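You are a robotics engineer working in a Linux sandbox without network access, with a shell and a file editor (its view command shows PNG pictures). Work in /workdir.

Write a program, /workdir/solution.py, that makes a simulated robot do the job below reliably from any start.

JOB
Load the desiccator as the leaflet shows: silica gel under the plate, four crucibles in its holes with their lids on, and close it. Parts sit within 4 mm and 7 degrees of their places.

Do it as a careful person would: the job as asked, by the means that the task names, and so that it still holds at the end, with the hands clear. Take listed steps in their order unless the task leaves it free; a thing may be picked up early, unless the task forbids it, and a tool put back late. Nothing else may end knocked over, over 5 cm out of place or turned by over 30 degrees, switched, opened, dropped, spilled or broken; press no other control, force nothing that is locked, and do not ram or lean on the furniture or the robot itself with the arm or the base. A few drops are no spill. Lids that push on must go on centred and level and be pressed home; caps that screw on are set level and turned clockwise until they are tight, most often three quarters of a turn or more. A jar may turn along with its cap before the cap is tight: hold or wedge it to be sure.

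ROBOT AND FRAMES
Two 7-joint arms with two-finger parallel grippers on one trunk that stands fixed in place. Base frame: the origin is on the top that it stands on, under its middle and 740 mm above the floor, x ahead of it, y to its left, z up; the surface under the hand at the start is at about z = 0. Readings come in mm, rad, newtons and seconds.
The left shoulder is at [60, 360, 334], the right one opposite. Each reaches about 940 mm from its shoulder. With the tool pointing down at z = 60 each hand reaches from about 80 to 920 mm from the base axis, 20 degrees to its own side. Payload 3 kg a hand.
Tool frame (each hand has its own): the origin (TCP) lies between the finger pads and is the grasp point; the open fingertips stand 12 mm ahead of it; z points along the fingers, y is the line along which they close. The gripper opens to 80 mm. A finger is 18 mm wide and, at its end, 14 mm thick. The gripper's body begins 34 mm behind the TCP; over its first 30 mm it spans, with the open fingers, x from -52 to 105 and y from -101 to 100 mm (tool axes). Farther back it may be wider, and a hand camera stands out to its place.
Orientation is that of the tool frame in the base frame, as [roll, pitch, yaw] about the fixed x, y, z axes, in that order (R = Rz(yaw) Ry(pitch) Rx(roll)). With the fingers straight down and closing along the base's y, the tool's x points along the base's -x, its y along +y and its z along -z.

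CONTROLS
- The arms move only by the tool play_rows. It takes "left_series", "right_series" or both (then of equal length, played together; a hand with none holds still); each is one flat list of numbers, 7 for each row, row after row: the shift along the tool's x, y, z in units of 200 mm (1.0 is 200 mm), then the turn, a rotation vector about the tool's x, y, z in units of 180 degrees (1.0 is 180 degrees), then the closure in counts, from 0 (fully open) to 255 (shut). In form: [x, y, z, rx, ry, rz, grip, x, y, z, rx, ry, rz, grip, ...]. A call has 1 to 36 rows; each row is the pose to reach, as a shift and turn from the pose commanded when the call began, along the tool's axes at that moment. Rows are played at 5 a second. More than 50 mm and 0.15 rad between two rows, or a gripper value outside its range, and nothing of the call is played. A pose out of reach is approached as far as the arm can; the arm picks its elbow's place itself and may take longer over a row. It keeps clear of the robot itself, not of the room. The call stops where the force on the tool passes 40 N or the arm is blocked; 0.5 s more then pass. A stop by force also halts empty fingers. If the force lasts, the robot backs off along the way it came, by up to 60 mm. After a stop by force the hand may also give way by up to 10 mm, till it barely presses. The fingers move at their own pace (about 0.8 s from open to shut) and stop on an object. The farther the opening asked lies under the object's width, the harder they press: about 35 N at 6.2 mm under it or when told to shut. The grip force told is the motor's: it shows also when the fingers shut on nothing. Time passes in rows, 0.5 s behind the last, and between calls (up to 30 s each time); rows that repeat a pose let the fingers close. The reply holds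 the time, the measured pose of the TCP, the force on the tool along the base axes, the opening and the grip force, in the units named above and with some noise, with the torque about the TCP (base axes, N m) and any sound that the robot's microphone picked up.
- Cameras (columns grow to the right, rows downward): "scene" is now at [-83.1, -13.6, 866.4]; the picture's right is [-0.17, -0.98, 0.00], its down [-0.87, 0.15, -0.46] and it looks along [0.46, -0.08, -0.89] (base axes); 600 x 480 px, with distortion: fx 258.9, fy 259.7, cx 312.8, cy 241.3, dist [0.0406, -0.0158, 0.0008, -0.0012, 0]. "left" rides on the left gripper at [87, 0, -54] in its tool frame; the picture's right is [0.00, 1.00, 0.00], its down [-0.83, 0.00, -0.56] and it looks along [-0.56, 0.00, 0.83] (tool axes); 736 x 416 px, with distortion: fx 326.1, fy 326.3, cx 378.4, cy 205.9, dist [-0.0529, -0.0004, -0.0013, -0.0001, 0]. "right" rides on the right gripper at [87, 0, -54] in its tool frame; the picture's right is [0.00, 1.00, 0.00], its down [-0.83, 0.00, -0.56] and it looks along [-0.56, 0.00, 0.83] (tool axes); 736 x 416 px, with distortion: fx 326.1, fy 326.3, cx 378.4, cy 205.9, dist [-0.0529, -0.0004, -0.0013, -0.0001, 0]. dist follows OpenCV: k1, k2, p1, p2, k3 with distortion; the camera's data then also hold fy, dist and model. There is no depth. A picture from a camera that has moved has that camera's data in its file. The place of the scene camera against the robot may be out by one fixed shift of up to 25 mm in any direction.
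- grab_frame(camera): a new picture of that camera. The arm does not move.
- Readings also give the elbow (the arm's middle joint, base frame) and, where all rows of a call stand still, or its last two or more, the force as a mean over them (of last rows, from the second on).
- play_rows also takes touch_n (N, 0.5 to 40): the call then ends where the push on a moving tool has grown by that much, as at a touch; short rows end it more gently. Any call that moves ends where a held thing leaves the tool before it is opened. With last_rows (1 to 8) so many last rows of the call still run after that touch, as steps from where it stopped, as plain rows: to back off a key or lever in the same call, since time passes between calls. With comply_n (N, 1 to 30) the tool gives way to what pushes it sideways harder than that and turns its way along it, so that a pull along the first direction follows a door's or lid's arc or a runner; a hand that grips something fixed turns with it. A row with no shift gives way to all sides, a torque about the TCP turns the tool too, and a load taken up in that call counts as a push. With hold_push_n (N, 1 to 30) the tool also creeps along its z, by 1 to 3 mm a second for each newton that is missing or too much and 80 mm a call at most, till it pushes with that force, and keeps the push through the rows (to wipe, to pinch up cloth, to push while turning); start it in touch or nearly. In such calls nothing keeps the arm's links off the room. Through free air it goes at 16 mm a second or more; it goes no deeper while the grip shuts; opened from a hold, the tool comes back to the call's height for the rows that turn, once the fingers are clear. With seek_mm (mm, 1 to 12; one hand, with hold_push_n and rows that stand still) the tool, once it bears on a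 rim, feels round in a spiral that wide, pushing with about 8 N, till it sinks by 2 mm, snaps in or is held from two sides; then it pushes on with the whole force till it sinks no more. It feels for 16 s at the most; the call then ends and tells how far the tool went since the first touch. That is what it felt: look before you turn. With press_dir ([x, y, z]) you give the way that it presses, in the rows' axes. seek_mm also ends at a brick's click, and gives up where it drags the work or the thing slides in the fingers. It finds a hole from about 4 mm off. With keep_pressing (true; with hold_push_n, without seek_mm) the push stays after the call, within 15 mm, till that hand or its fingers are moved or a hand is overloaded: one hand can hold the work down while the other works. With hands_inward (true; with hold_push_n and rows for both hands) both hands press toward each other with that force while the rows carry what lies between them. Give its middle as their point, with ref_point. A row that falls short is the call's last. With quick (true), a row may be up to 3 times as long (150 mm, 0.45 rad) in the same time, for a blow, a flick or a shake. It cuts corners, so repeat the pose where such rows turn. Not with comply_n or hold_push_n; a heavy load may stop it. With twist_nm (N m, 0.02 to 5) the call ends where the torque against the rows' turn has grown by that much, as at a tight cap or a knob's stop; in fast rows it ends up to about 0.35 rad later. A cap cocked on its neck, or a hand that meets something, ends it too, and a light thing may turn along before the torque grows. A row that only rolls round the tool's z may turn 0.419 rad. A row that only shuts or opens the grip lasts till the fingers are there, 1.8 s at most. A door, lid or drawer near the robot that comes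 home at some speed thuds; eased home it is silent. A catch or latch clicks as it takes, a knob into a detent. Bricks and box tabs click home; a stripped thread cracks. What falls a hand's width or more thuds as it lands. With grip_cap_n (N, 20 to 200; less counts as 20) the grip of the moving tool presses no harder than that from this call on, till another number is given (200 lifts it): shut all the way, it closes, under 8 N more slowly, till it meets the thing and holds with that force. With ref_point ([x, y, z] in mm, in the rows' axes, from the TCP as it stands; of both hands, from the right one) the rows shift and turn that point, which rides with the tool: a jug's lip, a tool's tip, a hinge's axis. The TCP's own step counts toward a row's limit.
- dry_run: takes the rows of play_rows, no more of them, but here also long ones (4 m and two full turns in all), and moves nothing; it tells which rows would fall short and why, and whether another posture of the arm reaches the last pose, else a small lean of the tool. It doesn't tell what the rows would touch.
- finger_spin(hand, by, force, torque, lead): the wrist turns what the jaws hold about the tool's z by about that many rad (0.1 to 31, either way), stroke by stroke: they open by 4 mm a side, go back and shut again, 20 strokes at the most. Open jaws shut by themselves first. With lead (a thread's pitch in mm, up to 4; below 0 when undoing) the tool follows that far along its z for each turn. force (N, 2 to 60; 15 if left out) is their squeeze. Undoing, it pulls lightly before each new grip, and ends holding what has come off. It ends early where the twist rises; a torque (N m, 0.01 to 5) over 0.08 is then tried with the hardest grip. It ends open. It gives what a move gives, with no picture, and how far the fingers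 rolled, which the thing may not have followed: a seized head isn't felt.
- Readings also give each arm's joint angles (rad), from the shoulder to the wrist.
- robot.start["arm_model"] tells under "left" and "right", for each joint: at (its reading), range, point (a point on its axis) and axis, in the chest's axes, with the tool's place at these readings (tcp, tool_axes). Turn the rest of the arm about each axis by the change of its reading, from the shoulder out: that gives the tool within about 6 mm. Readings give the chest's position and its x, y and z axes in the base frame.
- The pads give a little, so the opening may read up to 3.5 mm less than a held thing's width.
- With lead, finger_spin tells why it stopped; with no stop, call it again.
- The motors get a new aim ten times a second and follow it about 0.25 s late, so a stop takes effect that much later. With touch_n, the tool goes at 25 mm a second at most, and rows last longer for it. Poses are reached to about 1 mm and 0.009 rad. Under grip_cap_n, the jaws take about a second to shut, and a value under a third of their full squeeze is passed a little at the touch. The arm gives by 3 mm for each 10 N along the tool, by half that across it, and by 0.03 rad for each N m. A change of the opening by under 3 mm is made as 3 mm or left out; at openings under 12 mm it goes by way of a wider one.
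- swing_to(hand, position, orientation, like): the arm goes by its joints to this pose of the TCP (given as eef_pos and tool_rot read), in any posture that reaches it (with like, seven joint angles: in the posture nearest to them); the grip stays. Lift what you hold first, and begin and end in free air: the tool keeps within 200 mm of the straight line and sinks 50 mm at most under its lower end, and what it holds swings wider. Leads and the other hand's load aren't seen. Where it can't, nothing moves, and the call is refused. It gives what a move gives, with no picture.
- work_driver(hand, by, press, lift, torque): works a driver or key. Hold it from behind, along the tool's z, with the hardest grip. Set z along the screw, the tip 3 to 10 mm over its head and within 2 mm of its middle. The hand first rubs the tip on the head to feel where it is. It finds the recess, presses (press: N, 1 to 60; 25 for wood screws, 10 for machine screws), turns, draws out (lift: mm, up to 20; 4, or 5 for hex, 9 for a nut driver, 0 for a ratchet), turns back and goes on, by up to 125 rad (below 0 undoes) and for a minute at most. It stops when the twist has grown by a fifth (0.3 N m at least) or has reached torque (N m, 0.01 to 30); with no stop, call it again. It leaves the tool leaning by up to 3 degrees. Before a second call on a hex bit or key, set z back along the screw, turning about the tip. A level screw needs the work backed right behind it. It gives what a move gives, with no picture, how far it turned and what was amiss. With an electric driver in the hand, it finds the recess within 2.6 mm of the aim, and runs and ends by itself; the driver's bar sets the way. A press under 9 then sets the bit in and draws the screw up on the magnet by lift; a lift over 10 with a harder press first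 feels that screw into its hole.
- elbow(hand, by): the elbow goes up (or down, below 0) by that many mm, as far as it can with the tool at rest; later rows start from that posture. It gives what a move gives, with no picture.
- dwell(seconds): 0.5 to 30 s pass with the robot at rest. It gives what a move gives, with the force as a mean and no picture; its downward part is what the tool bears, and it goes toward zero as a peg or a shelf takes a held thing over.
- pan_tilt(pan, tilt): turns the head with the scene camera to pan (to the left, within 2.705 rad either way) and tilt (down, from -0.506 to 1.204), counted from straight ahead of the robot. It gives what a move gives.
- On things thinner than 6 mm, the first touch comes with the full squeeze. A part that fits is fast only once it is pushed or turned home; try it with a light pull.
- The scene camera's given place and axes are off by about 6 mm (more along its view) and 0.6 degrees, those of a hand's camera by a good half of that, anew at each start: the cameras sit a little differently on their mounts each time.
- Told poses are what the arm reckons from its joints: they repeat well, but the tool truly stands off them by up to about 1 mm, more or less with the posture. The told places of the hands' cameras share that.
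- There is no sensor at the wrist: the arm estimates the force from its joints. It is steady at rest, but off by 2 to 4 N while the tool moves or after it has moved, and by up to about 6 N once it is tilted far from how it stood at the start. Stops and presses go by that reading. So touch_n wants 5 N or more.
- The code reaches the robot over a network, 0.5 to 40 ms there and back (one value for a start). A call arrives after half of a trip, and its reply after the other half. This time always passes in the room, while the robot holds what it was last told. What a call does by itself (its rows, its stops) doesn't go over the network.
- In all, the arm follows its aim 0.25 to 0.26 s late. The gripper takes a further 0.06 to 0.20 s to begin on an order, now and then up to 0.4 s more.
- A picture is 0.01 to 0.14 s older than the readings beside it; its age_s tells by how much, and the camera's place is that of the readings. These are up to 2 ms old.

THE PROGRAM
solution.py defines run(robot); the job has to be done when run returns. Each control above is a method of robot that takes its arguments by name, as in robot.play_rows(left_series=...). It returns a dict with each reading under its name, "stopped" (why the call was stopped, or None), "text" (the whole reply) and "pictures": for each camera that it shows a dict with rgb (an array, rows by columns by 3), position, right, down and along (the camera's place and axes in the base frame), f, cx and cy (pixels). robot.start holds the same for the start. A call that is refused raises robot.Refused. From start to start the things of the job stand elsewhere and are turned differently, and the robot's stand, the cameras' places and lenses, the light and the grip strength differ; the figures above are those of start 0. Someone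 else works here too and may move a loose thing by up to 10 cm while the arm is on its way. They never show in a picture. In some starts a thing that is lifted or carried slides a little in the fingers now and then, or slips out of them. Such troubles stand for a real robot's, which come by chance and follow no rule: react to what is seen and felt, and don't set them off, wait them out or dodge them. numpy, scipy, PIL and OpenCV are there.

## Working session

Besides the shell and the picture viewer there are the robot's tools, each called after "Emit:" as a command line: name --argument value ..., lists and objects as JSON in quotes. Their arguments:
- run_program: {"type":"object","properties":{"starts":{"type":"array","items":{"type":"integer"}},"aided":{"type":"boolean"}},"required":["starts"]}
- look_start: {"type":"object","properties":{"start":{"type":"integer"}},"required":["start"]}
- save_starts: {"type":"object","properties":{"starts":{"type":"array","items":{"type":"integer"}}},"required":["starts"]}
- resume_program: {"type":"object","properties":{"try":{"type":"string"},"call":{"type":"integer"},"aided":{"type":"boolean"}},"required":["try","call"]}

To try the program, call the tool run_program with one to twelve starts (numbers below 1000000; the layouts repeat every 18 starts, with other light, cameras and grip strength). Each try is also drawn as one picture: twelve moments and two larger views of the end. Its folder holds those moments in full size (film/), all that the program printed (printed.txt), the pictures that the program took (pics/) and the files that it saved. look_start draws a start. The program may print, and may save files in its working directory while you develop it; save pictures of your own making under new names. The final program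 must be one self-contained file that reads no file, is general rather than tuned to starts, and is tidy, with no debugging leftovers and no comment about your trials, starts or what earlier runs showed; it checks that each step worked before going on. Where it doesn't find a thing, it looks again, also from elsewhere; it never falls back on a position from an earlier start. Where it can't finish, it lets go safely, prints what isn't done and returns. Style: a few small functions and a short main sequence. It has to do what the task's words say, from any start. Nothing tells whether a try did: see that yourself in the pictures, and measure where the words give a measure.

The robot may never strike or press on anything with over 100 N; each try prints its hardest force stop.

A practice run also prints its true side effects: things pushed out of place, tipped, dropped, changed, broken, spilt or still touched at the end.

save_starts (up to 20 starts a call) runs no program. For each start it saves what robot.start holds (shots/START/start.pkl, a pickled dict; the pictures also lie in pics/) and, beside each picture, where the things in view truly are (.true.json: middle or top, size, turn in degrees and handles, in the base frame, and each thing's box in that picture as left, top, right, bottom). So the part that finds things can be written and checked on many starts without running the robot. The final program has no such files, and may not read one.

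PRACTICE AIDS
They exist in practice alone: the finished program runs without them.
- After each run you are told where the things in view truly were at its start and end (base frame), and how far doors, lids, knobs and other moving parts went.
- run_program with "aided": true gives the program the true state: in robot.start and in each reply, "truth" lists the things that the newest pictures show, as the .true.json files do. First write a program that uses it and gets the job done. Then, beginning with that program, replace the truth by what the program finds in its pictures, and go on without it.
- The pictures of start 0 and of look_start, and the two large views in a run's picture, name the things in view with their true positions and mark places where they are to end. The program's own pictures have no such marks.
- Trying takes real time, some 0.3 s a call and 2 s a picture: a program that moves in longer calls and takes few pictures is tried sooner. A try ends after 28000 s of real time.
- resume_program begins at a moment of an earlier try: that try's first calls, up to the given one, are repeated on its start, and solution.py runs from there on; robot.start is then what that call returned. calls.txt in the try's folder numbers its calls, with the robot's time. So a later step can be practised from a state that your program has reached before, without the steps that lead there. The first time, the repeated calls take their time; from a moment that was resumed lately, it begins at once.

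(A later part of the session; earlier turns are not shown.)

View /tmp/a.png

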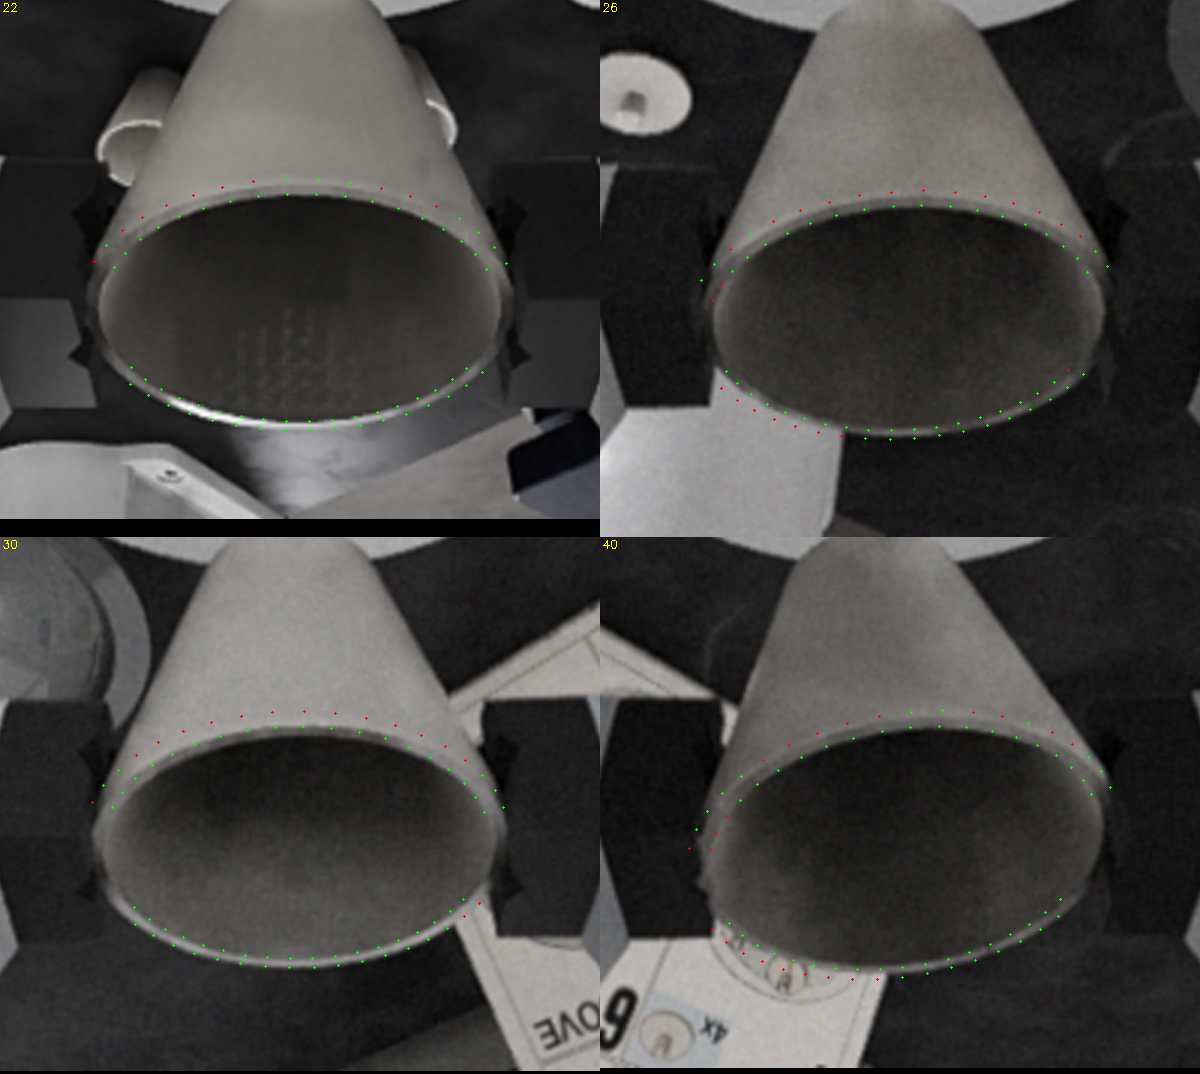

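```bash
cd /workdir && wc -l src/*.py && cat src/00_head.py src/10_parts.py src/20_kin.py src/25_vision.py
```

```text
   19 src/00_head.py
  122 src/10_parts.py
   95 src/20_kin.py
  231 src/25_vision.py
  202 src/30_arms.py
  120 src/40_bench.py
  340 src/50_job.py
 1129 total
"""Loads a desiccator: gel tin, plate, four crucibles, their lids, and the glass cover.

Lengths are in mm and angles in rad, in the base frame unless said otherwise.
"""
from contextlib import suppress
from dataclasses import dataclass
from itertools import product

import cv2
import numpy as np
from scipy.ndimage import map_coordinates, maximum_filter
from scipy.optimize import least_squares
from scipy.sparse.csgraph import dijkstra
from scipy.spatial.distance import cdist
from scipy.spatial.transform import Rotation

UP = np.array([0., 0., 1.])
HANDS = ("left", "right")


class Stuck(Exception):
    """A step that cannot be done."""


class Lost(Exception):
    """A part is not where it was thought to be."""


def turn(axis, angle):
    """Rotation matrices about a base axis ("y" or "z") for any array of angles."""
    c, s, o = np.cos(angle), np.sin(angle), np.zeros_like(angle)
    rows = [c, -s, o, s, c, o, o, o, o + 1] if axis == "z" else [c, o, s, o, o + 1, o, -s, o, c]
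    return np.stack(rows, -1).reshape(np.shape(angle) + (3, 3))


def apart(a, b):
    """The level distance between two points."""
    return np.hypot(a[0] - b[0], a[1] - b[1])


# ---------------------------------------------------------------- the parts

def ring(radius, z, side=1, centre=(0, 0), count=48):
    """Points and directions along a circular edge that is brighter inside (side 1) or outside (side -1)."""
    angle = np.linspace(0, 2 * np.pi, count, endpoint=False)
    out = np.c_[np.cos(angle), np.sin(angle), 0 * angle]
    return np.c_[radius * out + [*centre, z], side * np.cross(UP, out)]


def line(start, end, count):
    """Points and directions along a straight edge that is brighter on its left."""
    return np.c_[np.linspace(start, end, count), np.tile(np.subtract(end, start) / count, (count, 1))]


@dataclass(eq=False)
class Part:
    kind: str
    radius: float
    height: float
    edges: list  # what shows of it, the first being the one to search for; without any, its outline does
    discs: list = ()  # what it hides, as flat rings: outer radius, height, inner radius
    sure: float = .6  # the share of its edges that has to show
    width: float = 0.  # between the fingers
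    play: float = 15.  # how much wider they open in the desiccator
    hold_z: float = 0.  # where the middle of the pads goes, above its foot
    floor_z: float = 2.  # the lowest that a fingertip may go
    seat_z: float = 0.  # height of its foot in the desiccator
    yaws: tuple = (0.,)  # the ways of being turned that look different
    fallen: float = 0.  # by how much it has tipped over toward its x axis
    hull: np.ndarray = None  # points round a fallen part


def fallen(kind, degrees, width, profile, edges=()):
    """A part that lies tipped over. Its profile gives radii and heights, counted from where the fingers take it."""
    tip = turn("y", np.radians(degrees))
    hull = np.vstack([ring(*circle)[:, :3] for circle in profile]) @ tip.T
    lift = -hull[:, 2].min() * UP
    return Part(kind, np.hypot(*hull[:, :2].T).max(), np.ptp(hull[:, 2]),
                [np.c_[edge[:, :3] @ tip.T + lift, edge[:, 3:] @ tip.T] for edge in edges],
                sure=.55, width=width, hold_z=lift[2], fallen=np.radians(degrees), hull=hull + lift,
                yaws=np.radians(range(0, 360, 45 if degrees < 180 else 360)))


HOLES = 47. * np.array([(1, 0, 0), (0, 1, 0), (-1, 0, 0), (0, -1, 0)])
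CARD_HALF, CARD_DEPTH, CARD_TOP = 210., 193., np.array([137., 265.])  # its top edge: how far back, how high
LEAFLET = Part("leaflet", 0, 0, [line((0, CARD_HALF, 0), (0, -CARD_HALF, 0), 40),
                                 line((0, -CARD_HALF, 0), (68, -CARD_HALF, 132), 20),
                                 line((68, CARD_HALF, 132), (0, CARD_HALF, 0), 20)])
BOWL = Part("bowl", 93, 92, [np.r_[ring(93.7, 92, count=96), ring(76.3, 92, -1)]], [(95, 91.9, 75)], width=17.4)
COVER = Part("cover", 93, 75, [ring(93.7, 6, count=96), ring(17, 71)], [(18, 70.9, 0), (18, 60, 0)],
             width=33.7, hold_z=67, floor_z=57, seat_z=92)
PLATE = Part("plate", 74, 47, [ring(74, 6.5, count=96)] + [ring(14.6, 6.5, -1, hole[:2], 24) for hole in HOLES],
             [(75, 6.4, 0), (10, 32, 0), (10, 39, 0), (10, 47, 0)],
             width=17.6, hold_z=39, floor_z=20, seat_z=42, yaws=np.radians(range(0, 90, 10)))
TIN = Part("tin", 29, 24, [ring(29.2, 24), ring(27.3, 24, -1)], [(30, z, 0) for z in (0, 12, 23.9)],
           sure=.22, width=57, play=12, hold_z=23, floor_z=5, seat_z=6)
CRUCIBLE = Part("crucible", 19.5, 37, [np.r_[ring(19.75, 37), ring(17.95, 37, -1)]],
                [(12, 1, 0), (17.5, 17, 0), (20.2, 36.9, 0)],
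                sure=.4, width=38.6, play=5.5, hold_z=31.5, floor_z=10, seat_z=32)
LID = Part("lid", 22, 24, [ring(22, 7.3)], [(23, 7.2, 0), (6, 16, 0), (6, 24, 0)],
           sure=.7, width=10.9, hold_z=20.5, floor_z=11.5, seat_z=62.7)
FALLEN = [[fallen("tin", 90, 57, [(29, -12), (29, 12)], [ring(29, -12)[16:33], ring(29, 12, -1)[16:33]]),
           fallen("tin", 180, 57, [(29, -12), (29, 12)], [ring(29, -12, -1)])],  # it only shines where it faces up
          [fallen("crucible", degrees, 37, [(10.5, -22), (19.75, 15)]) for degrees in (76, 180)],
          [fallen("lid", 138, 43, [(14, -7.3), (22, -3), (22, 0), (4.6, 16.7)])]]
STEPS = [TIN, PLATE] + 4 * [CRUCIBLE] + 4 * [LID] + [COVER]


@dataclass(eq=False)
class Thing:
    part: Part
    pose: np.ndarray  # the middle of its underside, its tilt as a turn about x and y, and its yaw

    @property
    def kind(self):
        return self.part.kind

    @property
    def foot(self):
        return self.pose[:3]

    @property
    def axes(self):
        return cv2.Rodrigues(self.pose[3:] * [1, 1, 0])[0] @ turn("z", self.pose[5])

    @property
    def tilt(self):
        return np.hypot(*self.pose[3:5])

    def moved(self, position, axes):
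        """This thing, posed in a frame with that origin and those axes, as posed outside that frame."""
        axes, foot = axes @ self.axes, position + axes @ self.foot
        heading = np.arctan2(axes[1, 2], axes[0, 2])
        tilt = np.arccos(axes[2, 2].clip(-1, 1)) * np.array([-np.sin(heading), np.cos(heading), 0])
        spin = cv2.Rodrigues(tilt)[0].T @ axes
        return Thing(self.part, np.r_[foot, tilt[:2], np.arctan2(spin[1, 0], spin[0, 0])])


def standing(part, foot, yaw=0.):
    return Thing(part, np.r_[foot, 0, 0, yaw].astype(float))

# ---------------------------------------------------------------- arm geometry

MIRROR = {"left": np.array([1., -1., 1.]), "right": np.ones(3)}  # the left arm mirrors the right one
SHOULDER = np.array([60., -360., 334.])
UPPER_ARM, FOREARM, WRIST = np.array([[82.5, 0, 316], [-82.5, 0, 384], [-88, 0, 207]])
JOINT_RANGE = np.array([[-2.862, -1.727, -2.862, .105, -2.862, -.575, -3.647],
                        [2.862, 1.727, 2.862, 3.036, 2.862, 2.4, 2.076]])
LINK_BALLS = [np.array(balls, float) for balls in (  # x, y, z, radius in the frame of each joint
    [(0, -15, -110, 58), (0, -45, -55, 58), (0, -72, 0, 58), (0, -20, 0, 58)],
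    [(0, 25, 0, 58), (0, 72, 0, 58), (0, 45, 55, 58), (0, 15, 110, 58), (0, 0, 165, 58)],
    [(0, 0, 220, 58), (40, 25, 270, 58), (82, 54, 316, 58)],
    [(0, -54, 0, 58), (-40, -25, 48, 58), (-82, 0, 95, 58)],
    [(0, 0, -235, 58), (0, 20, -185, 55), (0, 65, -130, 38), (0, 85, -70, 38), (0, 78, 0, 54)],
    [(0, 0, 0, 54), (-44, 0, -25, 50), (-88, 0, -36, 48), (-88, 0, 20, 48)],
    [(0, 0, -130, 46), (0, -62, -124, 28), (-36, 0, -76, 22), (92, 0, -62, 19), (55, 0, -80, 14)]
    + [(-43, y, -58, 13) for y in (-12, 12)]
    + [(0, y, -56, 23) for y in range(-81, 82, 27)] + [(0, y, -80, 32) for y in range(-72, 73, 48)])]
INNER, MIDDLE = 10, 17  # the balls before INNER are the shoulder's; those from MIDDLE on the wrist's and the hand's
FEET = np.array([(0, 0, 52, 80), (40, 0, 26, 110), (0, 0, 32, 110)]  # x, y, radius, top
                + [(x, s * 360, r, top) for s in (1, -1) for x, r, top in ((60, 62, 200), (0, 75, 110))])
KEEP_OUT = np.array([(60, s * 360, r, top) for s in (1, -1) for r, top in ((101, 140), (85, 160))])  # the robot's own
MAST = np.array([(-.23 * h, 0, 110 + h, 28) for h in range(0, 720, 40)])


def pointing(yaw, lean=0.):
    """Tool axes with the fingers down, the camera looking toward yaw and the fingers leaning that way."""
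    return turn("z", float(yaw)) @ turn("y", np.pi - lean)


def frames(hand, q):
    """Origin and axes of each joint's frame for the postures q; the last one is the tool."""
    mirror, origin, axes, out = MIRROR[hand], np.broadcast_to(SHOULDER, q.shape[:-1] + (3,)), np.eye(3), []
    for joint, link in enumerate([0 * UP, 0 * UP, UPPER_ARM, FOREARM, 0 * UP, WRIST, 0 * UP]):
        axes = axes @ turn("zy"[joint % 2], q[..., joint])
        out.append((origin * mirror, mirror[:, None] * axes * mirror))
        origin = origin + axes @ link
    return out


def postures(hand, position, axes, count=90):
    """The postures that give a tool pose, solved in closed form for a fan of last-joint angles."""
    mirror, q7 = MIRROR[hand], np.tile(np.linspace(*JOINT_RANGE[:, 6], count), 4)
    wrist_sign, shoulder_sign = np.repeat([[1, -1, 1, -1], [1, 1, -1, -1]], count, axis=1)
    sixth = (mirror[:, None] * axes * mirror) @ turn("z", -q7)
    reach = position * mirror - SHOULDER - sixth @ WRIST
    a, b = np.linalg.norm([UPPER_ARM, FOREARM], axis=1)
    with np.errstate(invalid="ignore"):
        q4 = np.arccos(UPPER_ARM @ FOREARM / (a * b)) + np.arccos(((reach ** 2).sum(1) - a * a - b * b) / (2 * a * b))
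        v, u = turn("y", -q4) @ UPPER_ARM + FOREARM, np.einsum("nji,nj->ni", sixth, reach)
        q6 = np.arctan2(-u[:, 0], u[:, 2]) + wrist_sign * np.arccos(v[:, 2] / np.hypot(u[:, 0], u[:, 2]))
    w = np.einsum("nij,nj->ni", turn("y", q6), u) * np.sign(v[:, :1])
    q5 = -np.arctan2(w[:, 1], w[:, 0])
    third = sixth @ turn("y", -q6) @ turn("z", -q5) @ turn("y", -q4)
    side = third * shoulder_sign[:, None, None]
    q = np.c_[np.arctan2(side[:, 1, 2], side[:, 0, 2]), shoulder_sign * np.arccos(third[:, 2, 2].clip(-1, 1)),
              np.arctan2(side[:, 2, 1], -side[:, 2, 0]), q4, q5, (q6 + 2) % (2 * np.pi) - 2, q7]
    return q[(joint_room(q) > .04) & (q[:, 5] > .12)]  # a wrist bent backward cannot be swung back under load


def joint_room(q):
    return np.minimum(q - JOINT_RANGE[0], JOINT_RANGE[1] - q).min(-1)


def arm_balls(hand, q, extra=()):
    """Centres and radii of the balls that fill the arm, and of extra ones that ride on the tool."""
    links = [balls * [*MIRROR[hand], 1] for balls in LINK_BALLS]
    links[-1] = np.vstack([links[-1], *extra])
    centres = [origin[..., None, :] + balls[:, :3] @ np.swapaxes(axes, -1, -2)
               for (origin, axes), balls in zip(frames(hand, q), links)]
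    return np.concatenate(centres, -2), np.concatenate(links)[:, 3]


def finger_balls(opening):
    return np.array([(0, s * (opening / 2 + out), z, r) for s in (1, -1) for out, z, r in ((7, 2, 10), (14, -22, 13))])


def post_gaps(points, posts):
    """Distance of each point from the nearest of some upright cylinders."""
    aside = cdist(points[:, :2], posts[:, :2]) - posts[:, 2]
    above = points[:, 2:] - posts[:, 3]
    return np.where((aside > 0) & (above > 0), np.hypot(aside, above), np.maximum(aside, above)).min(1)


def self_gaps(centres, radii, other_arm):
    """For each posture, the least distance of the arm from itself, the robot's fixed parts and the other arm."""
    points, shape = centres.reshape(-1, 3), centres.shape[:2]
    fixed = np.vstack([MAST, other_arm])
    gaps = (cdist(points, fixed[:, :3]) - fixed[:, 3]).min(1).reshape(shape) - radii
    feet = np.minimum(post_gaps(points, FEET).reshape(shape) - radii,
                      6 + 3 * (post_gaps(points, KEEP_OUT).reshape(shape) - radii))
    own = np.linalg.norm(centres[:, MIDDLE:, None] - centres[:, None, :INNER], axis=-1)
    own -= radii[MIDDLE:, None] + radii[:INNER]
    return np.minimum.reduce([gaps.min(1), feet[:, INNER:].min(1), own.min((1, 2))])



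# ---------------------------------------------------------------- seeing

TOP_SCALE, TOP_HALF = 240., 380  # a picture redrawn as seen straight down: its focal length and half its width, in px
FAINT, STRONG = .03, .1  # the contrast of an edge between white parts, and of one against the bench

# How far each number of a pose may be off.
LEVEL = (20, 20, 0, 0, 0, .3)  # a part that stands on something level
LOOSE = (3, 3, 3, .07, .07, .05)  # one that may sit askew
PINCHED = (.8, .6, 3, .02, .05, .05)  # one between the fingers
MOUNT = (3, 3, 4, .006, .006, .006)  # a camera on its hand
SWAY = (.6, .6, .6, .001, .001, .001)  # a hand as the arm reckons it


def card_gaps(points, leaflet):
    """Distance of each point from the leaflet and from the shelf and wall behind it."""
    back, along, up = np.moveaxis((points - leaflet.foot) @ leaflet.axes, -1, 0)
    face = (up * CARD_TOP[0] - back * CARD_TOP[1]) / np.hypot(*CARD_TOP)
    tent = np.maximum.reduce([face, abs(along) - CARD_HALF, back - CARD_DEPTH, up - CARD_TOP[1]])
    return np.minimum.reduce([tent, np.maximum(CARD_DEPTH + 30 - back, up - 220), CARD_DEPTH + 130 - back])


def is_new(thing, others):
    return all(apart(thing.foot, other.foot) > max(thing.part.radius, other.part.radius)
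               or abs(thing.foot[2] - other.foot[2]) > 4 for other in others)


def sample(image, pixels):
    return map_coordinates(image, [pixels[..., 1], pixels[..., 0]], order=1, mode="nearest")


def slopes(image):
    return [cv2.Scharr(image, cv2.CV_32F, *order, scale=1 / 32) for order in ((1, 0), (0, 1))]


class View:
    """A picture of a hand camera. mount is the shift and turn by which the camera sits off its told place."""

    def __init__(self, picture, mount, balls):
        self.picture, self.mount, self.balls = picture, mount, balls
        self.told = Rotation.from_matrix(np.array([picture[k] for k in ("right", "down", "along")]).T).as_matrix()
        self.light = cv2.GaussianBlur((np.float32(picture["rgb"][..., 1:].max(2)) / 255) ** 2.2, (0, 0), .8)
        self.slopes, self.sway = slopes(self.light), np.zeros(6)

    @property
    def position(self):
        return self.picture["position"] + self.told @ (self.mount + self.sway)[:3]

    def project(self, points):
        """The pixels of points in the base frame; those behind or far beside the camera fall outside the picture."""
        p = self.picture
        x, y, z = np.moveaxis((points - self.position) @ self.told @ cv2.Rodrigues((self.mount + self.sway)[3:])[0], -1, 0)
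        z = np.maximum(z, np.hypot(x, y) / 2)
        x, y, (k1, k2, p1, p2, k3) = x / z, y / z, p["dist"]
        r = x * x + y * y
        gain = 1 + r * (k1 + r * (k2 + r * k3)) + 2 * (p1 * y + p2 * x)
        return np.stack([p["f"] * (x * gain + p2 * r) + p["cx"], p["fy"] * (y * gain + p1 * r) + p["cy"]], -1)

    def shows(self, points, things):
        """Which points lie in the picture, with neither the robot nor one of the things before them."""
        eye, pixels = self.position, self.project(points)
        rays, balls = points - eye, self.balls[:, :3] - eye
        shown = ((pixels > 3) & (pixels < np.array(self.light.shape[::-1]) - 4)).all(1)
        shown &= -rays[:, 2] > .45 * np.hypot(*rays[:, :2].T)
        share = (balls @ rays.T / (rays ** 2).sum(1)).clip(0, 1)
        shown &= (np.linalg.norm(share[..., None] * rays - balls[:, None], axis=-1) > self.balls[:, 3:]).all(0)
        for thing in things:
            if thing.part is LEAFLET:
                shown &= card_gaps(eye + np.linspace(.2, 1, 30)[:, None, None] * rays, thing).min(0) > -2
            for outer, z, inner in thing.part.discs:
                centre = thing.foot + z * thing.axes[:, 2] - eye
                share = centre @ thing.axes[:, 2] / (rays @ thing.axes[:, 2])
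                off = np.linalg.norm(share[:, None] * rays - centre, axis=1)
                shown &= (off > outer) | (off < inner) | (share < 0) | (share > 1)
        return shown

    def edges(self, thing):
        """The part's edges, or else its outline as seen from here."""
        if thing.part.edges:
            return np.vstack(thing.part.edges)
        pixels = np.float32(self.project(thing.foot + thing.part.hull @ thing.axes.T))
        loop = cv2.convexHull(pixels, clockwise=True, returnPoints=False).ravel()
        corners = thing.part.hull[np.r_[loop, loop[0]]]
        run = np.r_[0, np.linalg.norm(np.diff(corners, axis=0), axis=1).cumsum()]
        points = np.column_stack([np.interp(np.linspace(0, run[-1], 49), run, column) for column in corners.T])
        return np.c_[(points[1:] + points[:-1]) / 2, np.diff(points, axis=0)]

    def snap(self, thing, reach, things):
        """Searches across the thing's edges. Gives the edge points that show, and for each
        the pixel at which it was found, the direction across it, its slope and how much of the reach it took."""
        edges, axes = self.edges(thing), thing.axes
        points = thing.foot + edges[:, :3] @ axes.T
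        shown = self.shows(points, {*things, thing})
        edges, points = edges[shown], points[shown]
        pixels = self.project(points)
        along = self.project(points + .1 * edges[:, 3:] @ axes.T) - pixels
        along /= np.linalg.norm(along, axis=1, keepdims=True)
        across = along[:, ::-1] * [1, -1]
        span = max(2., reach * self.picture["f"] / np.linalg.norm(thing.foot - self.position))
        steps = np.arange(-np.ceil(span) - 1, np.ceil(span) + 1.5, .5)
        slope = np.stack([sample(s, pixels + steps[:, None, None] * across) for s in self.slopes], -1)
        rise = (slope * across).sum(-1)
        level = sample(self.light, pixels + steps[:, None, None] * across)
        clean = (rise - abs((slope * along).sum(-1))) / (level + .004) ** .75
        before, here, after = rise[:-4], rise[2:-2], rise[4:]
        peak = (here >= rise[1:-3]) & (here >= rise[3:-1]) & (here > np.maximum(before, after))
        strength = np.where(peak, clean[2:-2], 0).clip(0)
        offset = steps[2:-2, None] + np.where(peak, (after - before) / (4 * here - 2 * before - 2 * after + 1e-9), 0)
        best = (np.tanh(strength / (3 * FAINT)) * np.exp(-(offset / span) ** 2)).argmax(0), np.arange(len(edges))
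        return edges[:, :3], pixels + offset[best][:, None] * across, across, strength[best], offset[best] / span

    def top(self):
        """The picture as a camera looking straight down would take it: x to the right, y downward."""
        x, y = np.meshgrid(*2 * [np.arange(-TOP_HALF, TOP_HALF) / TOP_SCALE])
        pixels = self.project(self.position + np.dstack([x, y, -np.ones_like(x)]))
        return cv2.remap(4 * (self.light + .004) ** .25, np.float32(pixels), None, cv2.INTER_LINEAR, borderMode=cv2.BORDER_REPLICATE)

    def from_top(self, pixels, z):
        """The feet of things whose points at that height lie at these pixels of the top picture."""
        xy = self.position[:2] + (pixels - TOP_HALF) * (self.position[2] - z) / TOP_SCALE
        return np.c_[xy, np.zeros(len(xy))]

    def guesses(self, part, things, z=0.):
        """Such parts as this picture may show standing at that height, the likeliest first."""
        edges = ring(19, (part.hold_z + part.height) / 2) if part.fallen else part.edges[0] + [0, 0, z, 0, 0, 0]
        cells = np.rint(edges[:, :2] * TOP_SCALE / (self.position[2] - edges[0, 2])).astype(int)
        half, votes = abs(cells).max(), 0
        slope = slopes(cv2.GaussianBlur(self.top(), (0, 0), half / 2 if part.fallen else .7))  # fallen, it is a blob
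        for rise, weights in zip(slope, (-edges[:, 4], edges[:, 3])):
            kernel = np.zeros((2 * half + 1, 2 * half + 1), np.float32)
            np.add.at(kernel, (cells[:, 1] + half, cells[:, 0] + half), weights / len(edges))
            votes = votes + cv2.filter2D(rise / np.sqrt(slope[0] ** 2 + slope[1] ** 2 + 4 * FAINT ** 2), -1, kernel)
        rows, columns = np.nonzero((votes == maximum_filter(votes, half)) & (votes > .2))
        feet = self.from_top(np.c_[columns, rows], edges[0, 2])[np.argsort(-votes[rows, columns])]
        room = np.min([post_gaps(feet, FEET)] + [card_gaps(feet, t) for t in things if t.part is LEAFLET], 0)
        feet = feet[self.shows(feet + edges[0, 2] * UP, things) & (room > .6 * part.radius)] + z * UP
        feet = [foot for foot in feet if is_new(standing(part, foot), things)]
        return [standing(part, foot, yaw) for foot in feet[:12] for yaw in part.yaws]

    def leaflet_guesses(self):
        """Leaflets that would have a bottom corner at an end of one of the long straight edges in this picture."""
        guesses = []
        for ends in cv2.createLineSegmentDetector().detect(np.uint8(self.top() * 60))[0].reshape(-1, 2, 2):
            a, b = self.from_top(ends, 0)
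            length = np.linalg.norm(b - a)
            if length > 80 and self.shows(np.array([a, b]) * .9 + np.array([b, a]) * .1, []).all():
                way = (b - a) / length
                guesses += [standing(LEAFLET, foot, np.arctan2(way[0], -way[1]) + flip)
                            for foot in (a + CARD_HALF * way, b - CARD_HALF * way) for flip in (0, np.pi)]
        return guesses

    def shows_gel(self, thing, things):
        """Whether the middle of the thing's open end shows, and is blue."""
        part = thing.part
        axis = thing.axes @ turn("y", part.fallen)[:, 2]
        point = thing.foot + (part.hold_z * UP + TIN.height / 2 * axis if part.fallen else part.height * axis)
        red, green, blue = cv2.getRectSubPix(np.uint8(self.picture["rgb"]), (5, 5), self.project(point)).mean((0, 1))
        return blue > 1.3 * max(red, green) and (self.position - point) @ axis > 0 and self.shows(point[None], things)[0]


def fit(views, thing, spread, scene, reaches=(5, 2.5, 1.2), cameras=(), heading=0.):
    """Moves a thing so that its edges lie on those in the views. Its spread is counted along and across the heading.
    cameras adds further poses with their spreads."""
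    unknowns = [(thing.pose, spread), *cameras]
    values, spreads = (np.concatenate(column) for column in zip(*unknowns))
    freedom = np.diag(spreads)[:, spreads > 0].astype(float)
    freedom[:6] = np.kron(np.eye(2), turn("z", heading)) @ freedom[:6]
    steps = np.zeros(freedom.shape[1])

    def misses(steps, marks):
        changed = (values + freedom @ steps).reshape(-1, 6)
        for (pose, _), value in zip(unknowns, changed):
            pose[:] = value
        axes = thing.axes
        return np.concatenate([steps] + [
            np.arcsinh(2 * ((view.project(thing.foot + local @ axes.T) - found) * across).sum(1))
            * np.tanh(strength / (2 * FAINT)) / 2 for view, local, found, across, strength, _ in marks if len(local)])

    for reach in reaches:
        marks = [(view, *view.snap(thing, reach, scene)) for view in views]
        steps = least_squares(misses, steps, args=(marks,), x_scale="jac", max_nfev=8).x
        misses(steps, [])


def match(views, thing, scene, reach=1.):
    """The share of the thing's visible edges that lie where they should, and how many outlines of it are visible."""
    strength, offset = np.concatenate([view.snap(thing, reach, scene)[3:] for view in views], axis=1)
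    hits = np.tanh(strength / (STRONG if thing.foot[2] < 20 else FAINT)) * np.exp(-(offset / .8) ** 4)
    return hits.sum() / max(len(hits), 12), len(hits) / len(views[0].edges(thing))


def confirm(guess, own_view, views, scene):
    """Fits a guess to the view that it came from, then to all. Gives how well they bear it out, or 0."""
    part = guess.part
    for seen_in, reaches in (([own_view], (9, 5, 2) if part.fallen else (5, 2)), (views, (5, 2))):
        if match(seen_in, guess, scene, reaches[0] + 1)[0] < part.sure - .15:
            return 0
        fit(seen_in, guess, LEVEL, scene, reaches)
    share, outlines = match(views, guess, scene, 1 if len(views) == 1 else 3)
    blue = np.mean([view.shows_gel(guess, scene) for view in views])
    enough = share > part.sure and outlines > (.75 if part.fallen else .4) * min(len(views), 2)
    return share + blue if enough and (part.fallen or (blue > 0) == (part is TIN)) else 0


def find(views, parts, scene, z=0.):
    """All such parts that stand at that height and are not yet in the scene, the surest first."""
    scores, found = {}, []
    for part, view in product(parts, views):
        done = [thing for thing, score in scores.items() if score > .9 and thing.part is part]
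        scores.update({guess: confirm(guess, view, views, scene)
                       for guess in view.guesses(part, scene, z) if is_new(guess, done)})
    for thing in sorted(scores, key=scores.get, reverse=True):
        if scores[thing] and is_new(thing, scene + found):
            found.append(thing)
    return found


def find_large(views, part, scene):
    """The leaflet or the desiccator, or None. These are large enough to be found before the cameras are calibrated."""
    def evidence(views, thing):
        share, outlines = match(views, thing, scene, 12 if len(views) == 1 else 25)
        return (share - .6) * outlines

    fitted = []
    for view in views:
        guesses = view.leaflet_guesses() if part is LEAFLET else view.guesses(part, scene)
        for guess in sorted(guesses, key=lambda guess: -evidence([view], guess))[:8]:
            fit([view], guess, LEVEL, scene, (12, 5, 2))
            fitted.append(guess)
    best = max(fitted, key=lambda guess: evidence(views, guess), default=None)
    return best if best and evidence(views, best) > .17 else None
```

```bash
cd /workdir && cat src/30_arms.py src/40_bench.py
```

```text
# ---------------------------------------------------------------- moving among the things

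CRUISE = 120.  # height above the bench at which a hand and its load travel
REST = np.array([.8, -.3, -.8, 1.9, .2, 1.3, 0])
YAWS = np.radians(np.arange(-180, 180, 15))


@dataclass(eq=False)
class Way:
    """Tool axes and the straight run of points that the tool is to follow with them."""
    axes: np.ndarray
    points: np.ndarray
    cost: float = 0.
    note: object = None


class Arms:
    """Both arms, with a map of what they must keep clear of."""

    def __init__(self, robot):
        self.robot, self.read = robot, dict(robot.start)
        self.things, self.leaflet = [], None
        self.grip = dict.fromkeys(HANDS, 0)
        self.active = None  # the hand that is at work; the other one rests
        self.held = None  # what it holds, posed in the tool's frame
        self.random = np.random.default_rng(0)

    def call(self, control, **arguments):
        reply = getattr(self.robot, control)(**arguments)
        self.read.update(reply)
        if self.held and ("left the tool" in str(reply["stopped"]) or self.opening < self.held.part.width - 6):
            self.held = None
            raise Lost("a part slipped out of the fingers")
        return reply

    @property
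    def opening(self):
        return self.read[self.active + "_grip_width"]

    def pose(self):
        axes = Rotation.from_euler("xyz", self.read[self.active + "_tool_rot"]).as_matrix()
        return np.array(self.read[self.active + "_eef_pos"]), axes

    def joints(self, hand):
        return np.array(self.read[hand + "_joint angles"])

    def rows(self, points, axes, step):
        """The rows that lead from the present pose through the points, in steps of at most that length."""
        here, now = self.pose()
        swing = Rotation.from_matrix(now.T @ axes).as_rotvec()
        path = [here]
        for point in np.reshape(points, (-1, 3)):
            count = int(max(np.linalg.norm(point - path[-1]) / step, np.linalg.norm(swing) / .1)) + 1
            path += list(np.linspace(path[-1], point, count + 1)[1:])
        shares = np.linspace(0, 1, len(path))[1:, None]
        rows = np.c_[(path[1:] - here) @ now / 200, shares * swing / np.pi, 0 * shares + self.grip[self.active]]
        return {self.active + "_series": rows.ravel().tolist()}

    def move(self, points, axes, step=25., **options):
        """A straight move. True if it was not stopped."""
        return not self.call("play_rows", **self.rows(points, axes, step), **options)["stopped"]

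    def set_grip(self, opening, **options):
        self.grip[self.active] = grip = int(round(255 * (1 - np.clip(opening, 0, 80) / 80)))
        self.call("play_rows", **{self.active + "_series": 2 * [0, 0, 0, 0, 0, 0, grip]}, **options)

    def extra_balls(self, hand, opening):
        """Balls that fill the fingers and what they hold, in the tool's frame."""
        if not self.held or hand != self.active:
            return finger_balls(opening)
        rim = ring(max(self.held.part.radius - 22, 0), 10, count=8)[:, :3]
        return np.vstack([finger_balls(opening), np.c_[self.held.foot + rim @ self.held.axes.T, np.full(8, 22)]])

    def room_gaps(self, points, skip=()):
        """Distance of each point from the things on the bench, the leaflet, and the shelf and wall behind it."""
        posts = [(*t.foot[:2], t.part.radius, t.foot[2] + t.part.height) for t in self.things if t not in skip]
        gaps = np.minimum(points[:, 0] + 350, 850 - abs(points[:, 1]))
        if posts:
            gaps = np.minimum(gaps, post_gaps(points, np.array(posts)))
        return np.minimum(gaps, card_gaps(points, self.leaflet) - 5) if self.leaflet else gaps

    def gaps(self, hand, q, opening, skip=(), floor=None):
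        """The clearance of each posture. Without a floor, the fingers and their load may come down to the bench."""
        other = HANDS[hand == "left"]
        other_arm = arm_balls(other, REST if other == self.active else self.joints(other), [finger_balls(80)])
        extra = self.extra_balls(hand, opening)
        centres, radii = arm_balls(hand, q, [extra])
        room = self.room_gaps(centres[:, INNER:].reshape(-1, 3), skip).reshape(len(q), -1) - radii[INNER:]
        low = centres[..., 2] - radii
        low = low[:, :-len(extra)] + 10 if floor is None else low - floor
        return np.minimum.reduce([self_gaps(centres, radii, np.column_stack(other_arm)), room.min(1), low.min(1)])

    def best_posture(self, hand, way, opening, skip):
        """The cost and the first posture of the arm's best run along a way, or None."""
        chain = postures(hand, way.points[0], way.axes)[:, None]
        for point in way.points[1:]:
            q = postures(hand, point, way.axes)
            if not len(q) or not len(chain):
                return None
            apart = cdist(chain[:, -1], q)
            chain = np.concatenate([chain, q[apart.argmin(1), None]], 1)[apart.min(1) < .55]
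        chain = chain[frames(hand, chain)[3][0][..., 2].min(1) > 380]
        if not len(chain):
            return None
        gap = self.gaps(hand, chain.reshape(-1, 7), opening, skip).reshape(len(chain), -1).min(1)
        first = chain[:, 0]
        cost = (np.maximum(35 - gap, 0) ** 2 / 100 + 50 * np.maximum(.35 - joint_room(chain).min(1), 0) ** 2
                + abs(first) @ [0, 0, .3, 0, .4, 0, 0] + .15 * np.linalg.norm(first - self.joints(hand), axis=1))
        cost[gap < 6] = np.inf
        return (cost.min() + .6 * (hand != self.active), first[cost.argmin()]) if cost.min() < np.inf else None

    def ranked(self, hands, ways, opening, skip):
        """Yields cost, hand, way and posture, the cheapest first. hands maps each hand to a cost of using it."""
        waiting = sorted(((way.cost + extra, hand, way) for way in ways for hand, extra in hands.items()),
                         key=lambda entry: -entry[0])
        ready = []
        while waiting or ready:
            if ready and (not waiting or ready[-1][0] <= waiting[-1][0] + 1.5):
                yield ready.pop()
                continue
            cost, hand, way = waiting.pop()
            best = self.best_posture(hand, way, opening, skip)
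            if best:
                ready = sorted(ready + [(cost + best[0], hand, way, best[1])], key=lambda entry: -entry[0])

    def cost(self, hands, ways, opening, skip):
        return next(self.ranked(hands, ways, opening, skip), [np.inf])[0]

    def route(self, goal, tilt):
        """Postures that lead to the goal by straight joint moves, clear of everything and with the load upright."""
        hand, start, opening = self.active, self.joints(self.active), self.opening
        ends = np.array([start, goal])
        centres, radii = arm_balls(hand, ends, [self.extra_balls(hand, opening)])
        margin = min(25., self.gaps(hand, ends, opening, floor=-np.inf).min() - 4)
        floor = min(CRUISE, (centres[..., 2] - radii).min()) - 15 - margin
        ups = frames(hand, ends)[-1][1][:, 2]
        tilt += np.arccos(min(ups[0] @ ups[1], 1))

        def clear(q):
            level = not self.held or frames(hand, q)[-1][1][:, 2] @ ups[0] > np.cos(tilt)
            return level & (self.gaps(hand, q, opening, floor=floor) > margin)

        def passable(a, b):
            return clear(np.linspace(a, b, int(abs(a - b).max() / .04) + 3)[1:-1]).all()

        if passable(start, goal):
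            return [goal]
        nodes = []
        for _ in range(100):
            near, axes = frames(hand, ends[self.random.integers(2)])[-1]
            point = near * [.8, .8, 0] + [80, 0, 0] + self.random.uniform([-150, -150, 150], [150, 150, 420])
            q = postures(hand, point, turn("z", self.random.uniform(-np.pi, np.pi)) @ axes, 40)
            nodes += list(self.random.permutation(q)[:3])
        nodes = np.vstack([ends, np.array(nodes)[clear(np.array(nodes))]])
        lengths, checked = cdist(nodes, nodes) + .4, set()
        for _ in range(250):
            previous = dijkstra(lengths, indices=1, return_predecessors=True)[1]
            if previous[0] < 0:
                break
            path = [0]
            while path[-1] != 1:
                path.append(previous[path[-1]])
            for a, b in zip(path, path[1:]):
                if (a, b) not in checked and not passable(nodes[a], nodes[b]):
                    lengths[a, b] = lengths[b, a] = np.inf
                    break
                checked.add((a, b))
            else:
                return list(nodes[path[1:]])
        return None

    def swing(self, goal):
        """Takes the arm to a posture. False if there is no way."""
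        hand = self.active
        path = next(filter(None, (self.route(goal, tilt) for tilt in (.2, .6, 1.2))), None)
        for node in path or []:
            start = self.joints(hand)
            for q in np.linspace(start, node, int(abs(node - start).max() / 1.3) + 2)[1:]:
                position, axes = frames(hand, q)[-1]
                try:
                    reply = self.call("swing_to", hand=hand, position=position.tolist(), like=q.tolist(),
                                      orientation=Rotation.from_matrix(axes).as_euler("xyz").tolist())
                except self.robot.Refused:
                    return False
                if reply["stopped"]:
                    return False
        return bool(path)

    def park(self):
        if self.active and not self.swing(REST):
            raise Stuck(f"the {self.active} arm finds no way to its rest")
        self.active = None

    def reach(self, hands, ways, opening, skip=()):
        """Brings a hand to the first point of the best way that it can follow. Gives that way."""
        for _, (_, hand, way, q) in zip(range(12), self.ranked(hands, ways, opening, skip)):
            if hand != self.active:
                self.park()
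                self.active = hand
            if self.swing(q) and "fall short" not in self.robot.dry_run(**self.rows(way.points, way.axes, 45))["text"]:
                return way
        raise Stuck("no arm gets there")

# ---------------------------------------------------------------- knowing where the things are

ABOVE = 235.  # the height from which a hand looks into the desiccator
LOOKOUTS = [[(400, 300, 0), (420, 420, -90), (520, 300, 180)],  # x, y and heading of the left hand; the right mirrors it
            [(380, 150, 90), (350, 400, 135), (380, 60, 180), (560, 150, 0)],
            [(560, 400, 60), (300, 480, 180), (500, 80, -90)]]


class Bench(Arms):
    """Keeps the map up to date from the pictures of the hands' cameras."""

    def __init__(self, robot):
        super().__init__(robot)
        self.mounts = {hand: np.zeros(6) for hand in HANDS}
        self.bowl = self.home = None  # home is where the desiccator stood at first
        self.placed = {}  # the thing of each step that is done

    def scene(self, but=None):
        """All that may hide something."""
        things = self.things + [self.leaflet, self.held and self.held.moved(*self.pose())]
        return [thing for thing in things if thing and thing is not but]

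    def within(self, thing):
        return thing.foot[2] > 3 and apart(thing.foot, self.bowl.foot) < 80

    def desiccator(self):
        return [self.bowl, *filter(self.within, self.things)]

    def loose(self, kind):
        return [thing for thing in self.things if thing.kind == kind and thing not in self.placed.values()]

    def view(self):
        balls = [MAST, [(x, y, z, r) for x, y, r, top in FEET for z in np.arange(top - r / 2, 0, -50)]]
        for hand in HANDS:
            fingers = finger_balls(self.read[hand + "_grip_width"]) + [0, 0, 0, 2]
            arm = np.column_stack(arm_balls(hand, self.joints(hand), [fingers]))
            balls.append(np.r_[arm[:MIDDLE], arm[-len(fingers):]] if hand == self.active else arm)
        picture = self.robot.grab_frame(camera=self.active)["pictures"][self.active]
        return View(picture, self.mounts[self.active], np.vstack(balls))

    def look_from(self, lookouts):
        views = []
        for hand in sorted(HANDS, key=lambda hand: hand != self.active):
            side = -MIRROR[hand][1]
            for x, y, heading in lookouts:
                point = np.array([[x, side * y, 400.]])
                ways = [Way(pointing(np.radians(side * heading + off)), point, abs(off) / 5) for off in (0, 15, -15, 30, -30)]
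                with suppress(Stuck):
                    self.reach({hand: 0}, ways, self.read[hand + "_grip_width"])
                    views.append(self.view())
        return views

    def hover(self, hands):
        """Brings an empty hand over the middle of the desiccator."""
        self.reach(hands, [Way(pointing(yaw), self.bowl.foot[None] + ABOVE * UP) for yaw in YAWS], 80)

    def calibrate(self, views):
        """Finds how the cameras sit on the hands, from the desiccator's flange as seen while each wrist rolls."""
        views = list(views)
        for hand in sorted(HANDS, key=lambda hand: hand != self.active):
            self.hover({hand: 0})
            posture = self.joints(hand)
            for roll in (-2.8, -.8, 1.2):
                self.swing(np.r_[posture[:6], roll])
                views.append(self.view())
                self.locate(views[-1], self.bowl)
        views = [view for view in views if match([view], self.bowl, self.scene(), 20)[0] > .5]
        cameras = [(mount, MOUNT) for mount in self.mounts.values()] + [(view.sway, SWAY) for view in views]
        fit(views, self.bowl, LEVEL, self.scene(), (12, 5, 2, 1), cameras)

    def survey(self):
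        """Maps the bench afresh, and looks from further places as long as something is missing."""
        views = []
        for lookouts in LOOKOUTS:
            views += self.look_from(lookouts)
            self.leaflet = self.leaflet or find_large(views, LEAFLET, [])
            if not self.bowl and (bowl := find_large(views, BOWL, self.scene())):
                self.bowl, self.things, self.home = bowl, [bowl], bowl.foot.copy()
                self.calibrate(views)
            if self.bowl and self.leaflet:
                fit(views, self.leaflet, LEVEL, [], (12, 5, 2))
                self.things = self.desiccator()
                for parts in [[COVER], [PLATE], [TIN], [CRUCIBLE], [LID]] + FALLEN:
                    if (count := self.missing(parts[0].kind)) > 0:
                        self.things += find(views, parts, self.scene())[:count]
                if len(self.things) > len(STEPS):
                    return
        if not (self.bowl and self.leaflet):
            raise Stuck("the desiccator or its leaflet is nowhere to be seen")

    def missing(self, kind):
        return sum(part.kind == kind for part in STEPS) - sum(thing.kind == kind for thing in self.things)

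    def locate(self, view, thing, spread=LEVEL):
        """Moves a thing to where the view shows it, at its place on the map or nearby. False if it does not show."""
        scene, guess = self.scene(but=thing), Thing(thing.part, thing.pose.copy())
        fit([view], guess, spread, scene, (9, 4, 1.2) if thing.part is PLATE else (5, 2.5, 1.2))
        share, outlines = match([view], guess, scene)
        if share < .45 or outlines < .12:
            found = find([view], [thing.part], scene, thing.foot[2])
            guess = next((t for t in found if apart(t.foot, thing.foot) < (150 if thing.foot[2] < 3 else 30)), None)
            if not guess:
                return False
            if thing.part is PLATE:  # its holes keep their numbers
                guess.pose[5] -= np.round((guess.pose[5] - thing.pose[5]) / (np.pi / 2)) * np.pi / 2
            fit([view], guess, spread, scene)
        for content in self.desiccator()[1:] if thing is self.bowl else []:
            content.foot[:] += guess.foot - thing.foot
        thing.pose[:] = guess.pose
        return True

    def feel_held(self, view):
        """Measures how the held thing lies in the fingers."""
        position, axes = self.pose()
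        thing = self.held.moved(position, axes)
        fit([view], thing, PINCHED, [], heading=np.arctan2(-axes[0, 1], axes[1, 1]))
        if match([view], thing, [])[0] > .4:
            self.held = thing.moved(-position @ axes, axes.T)
```

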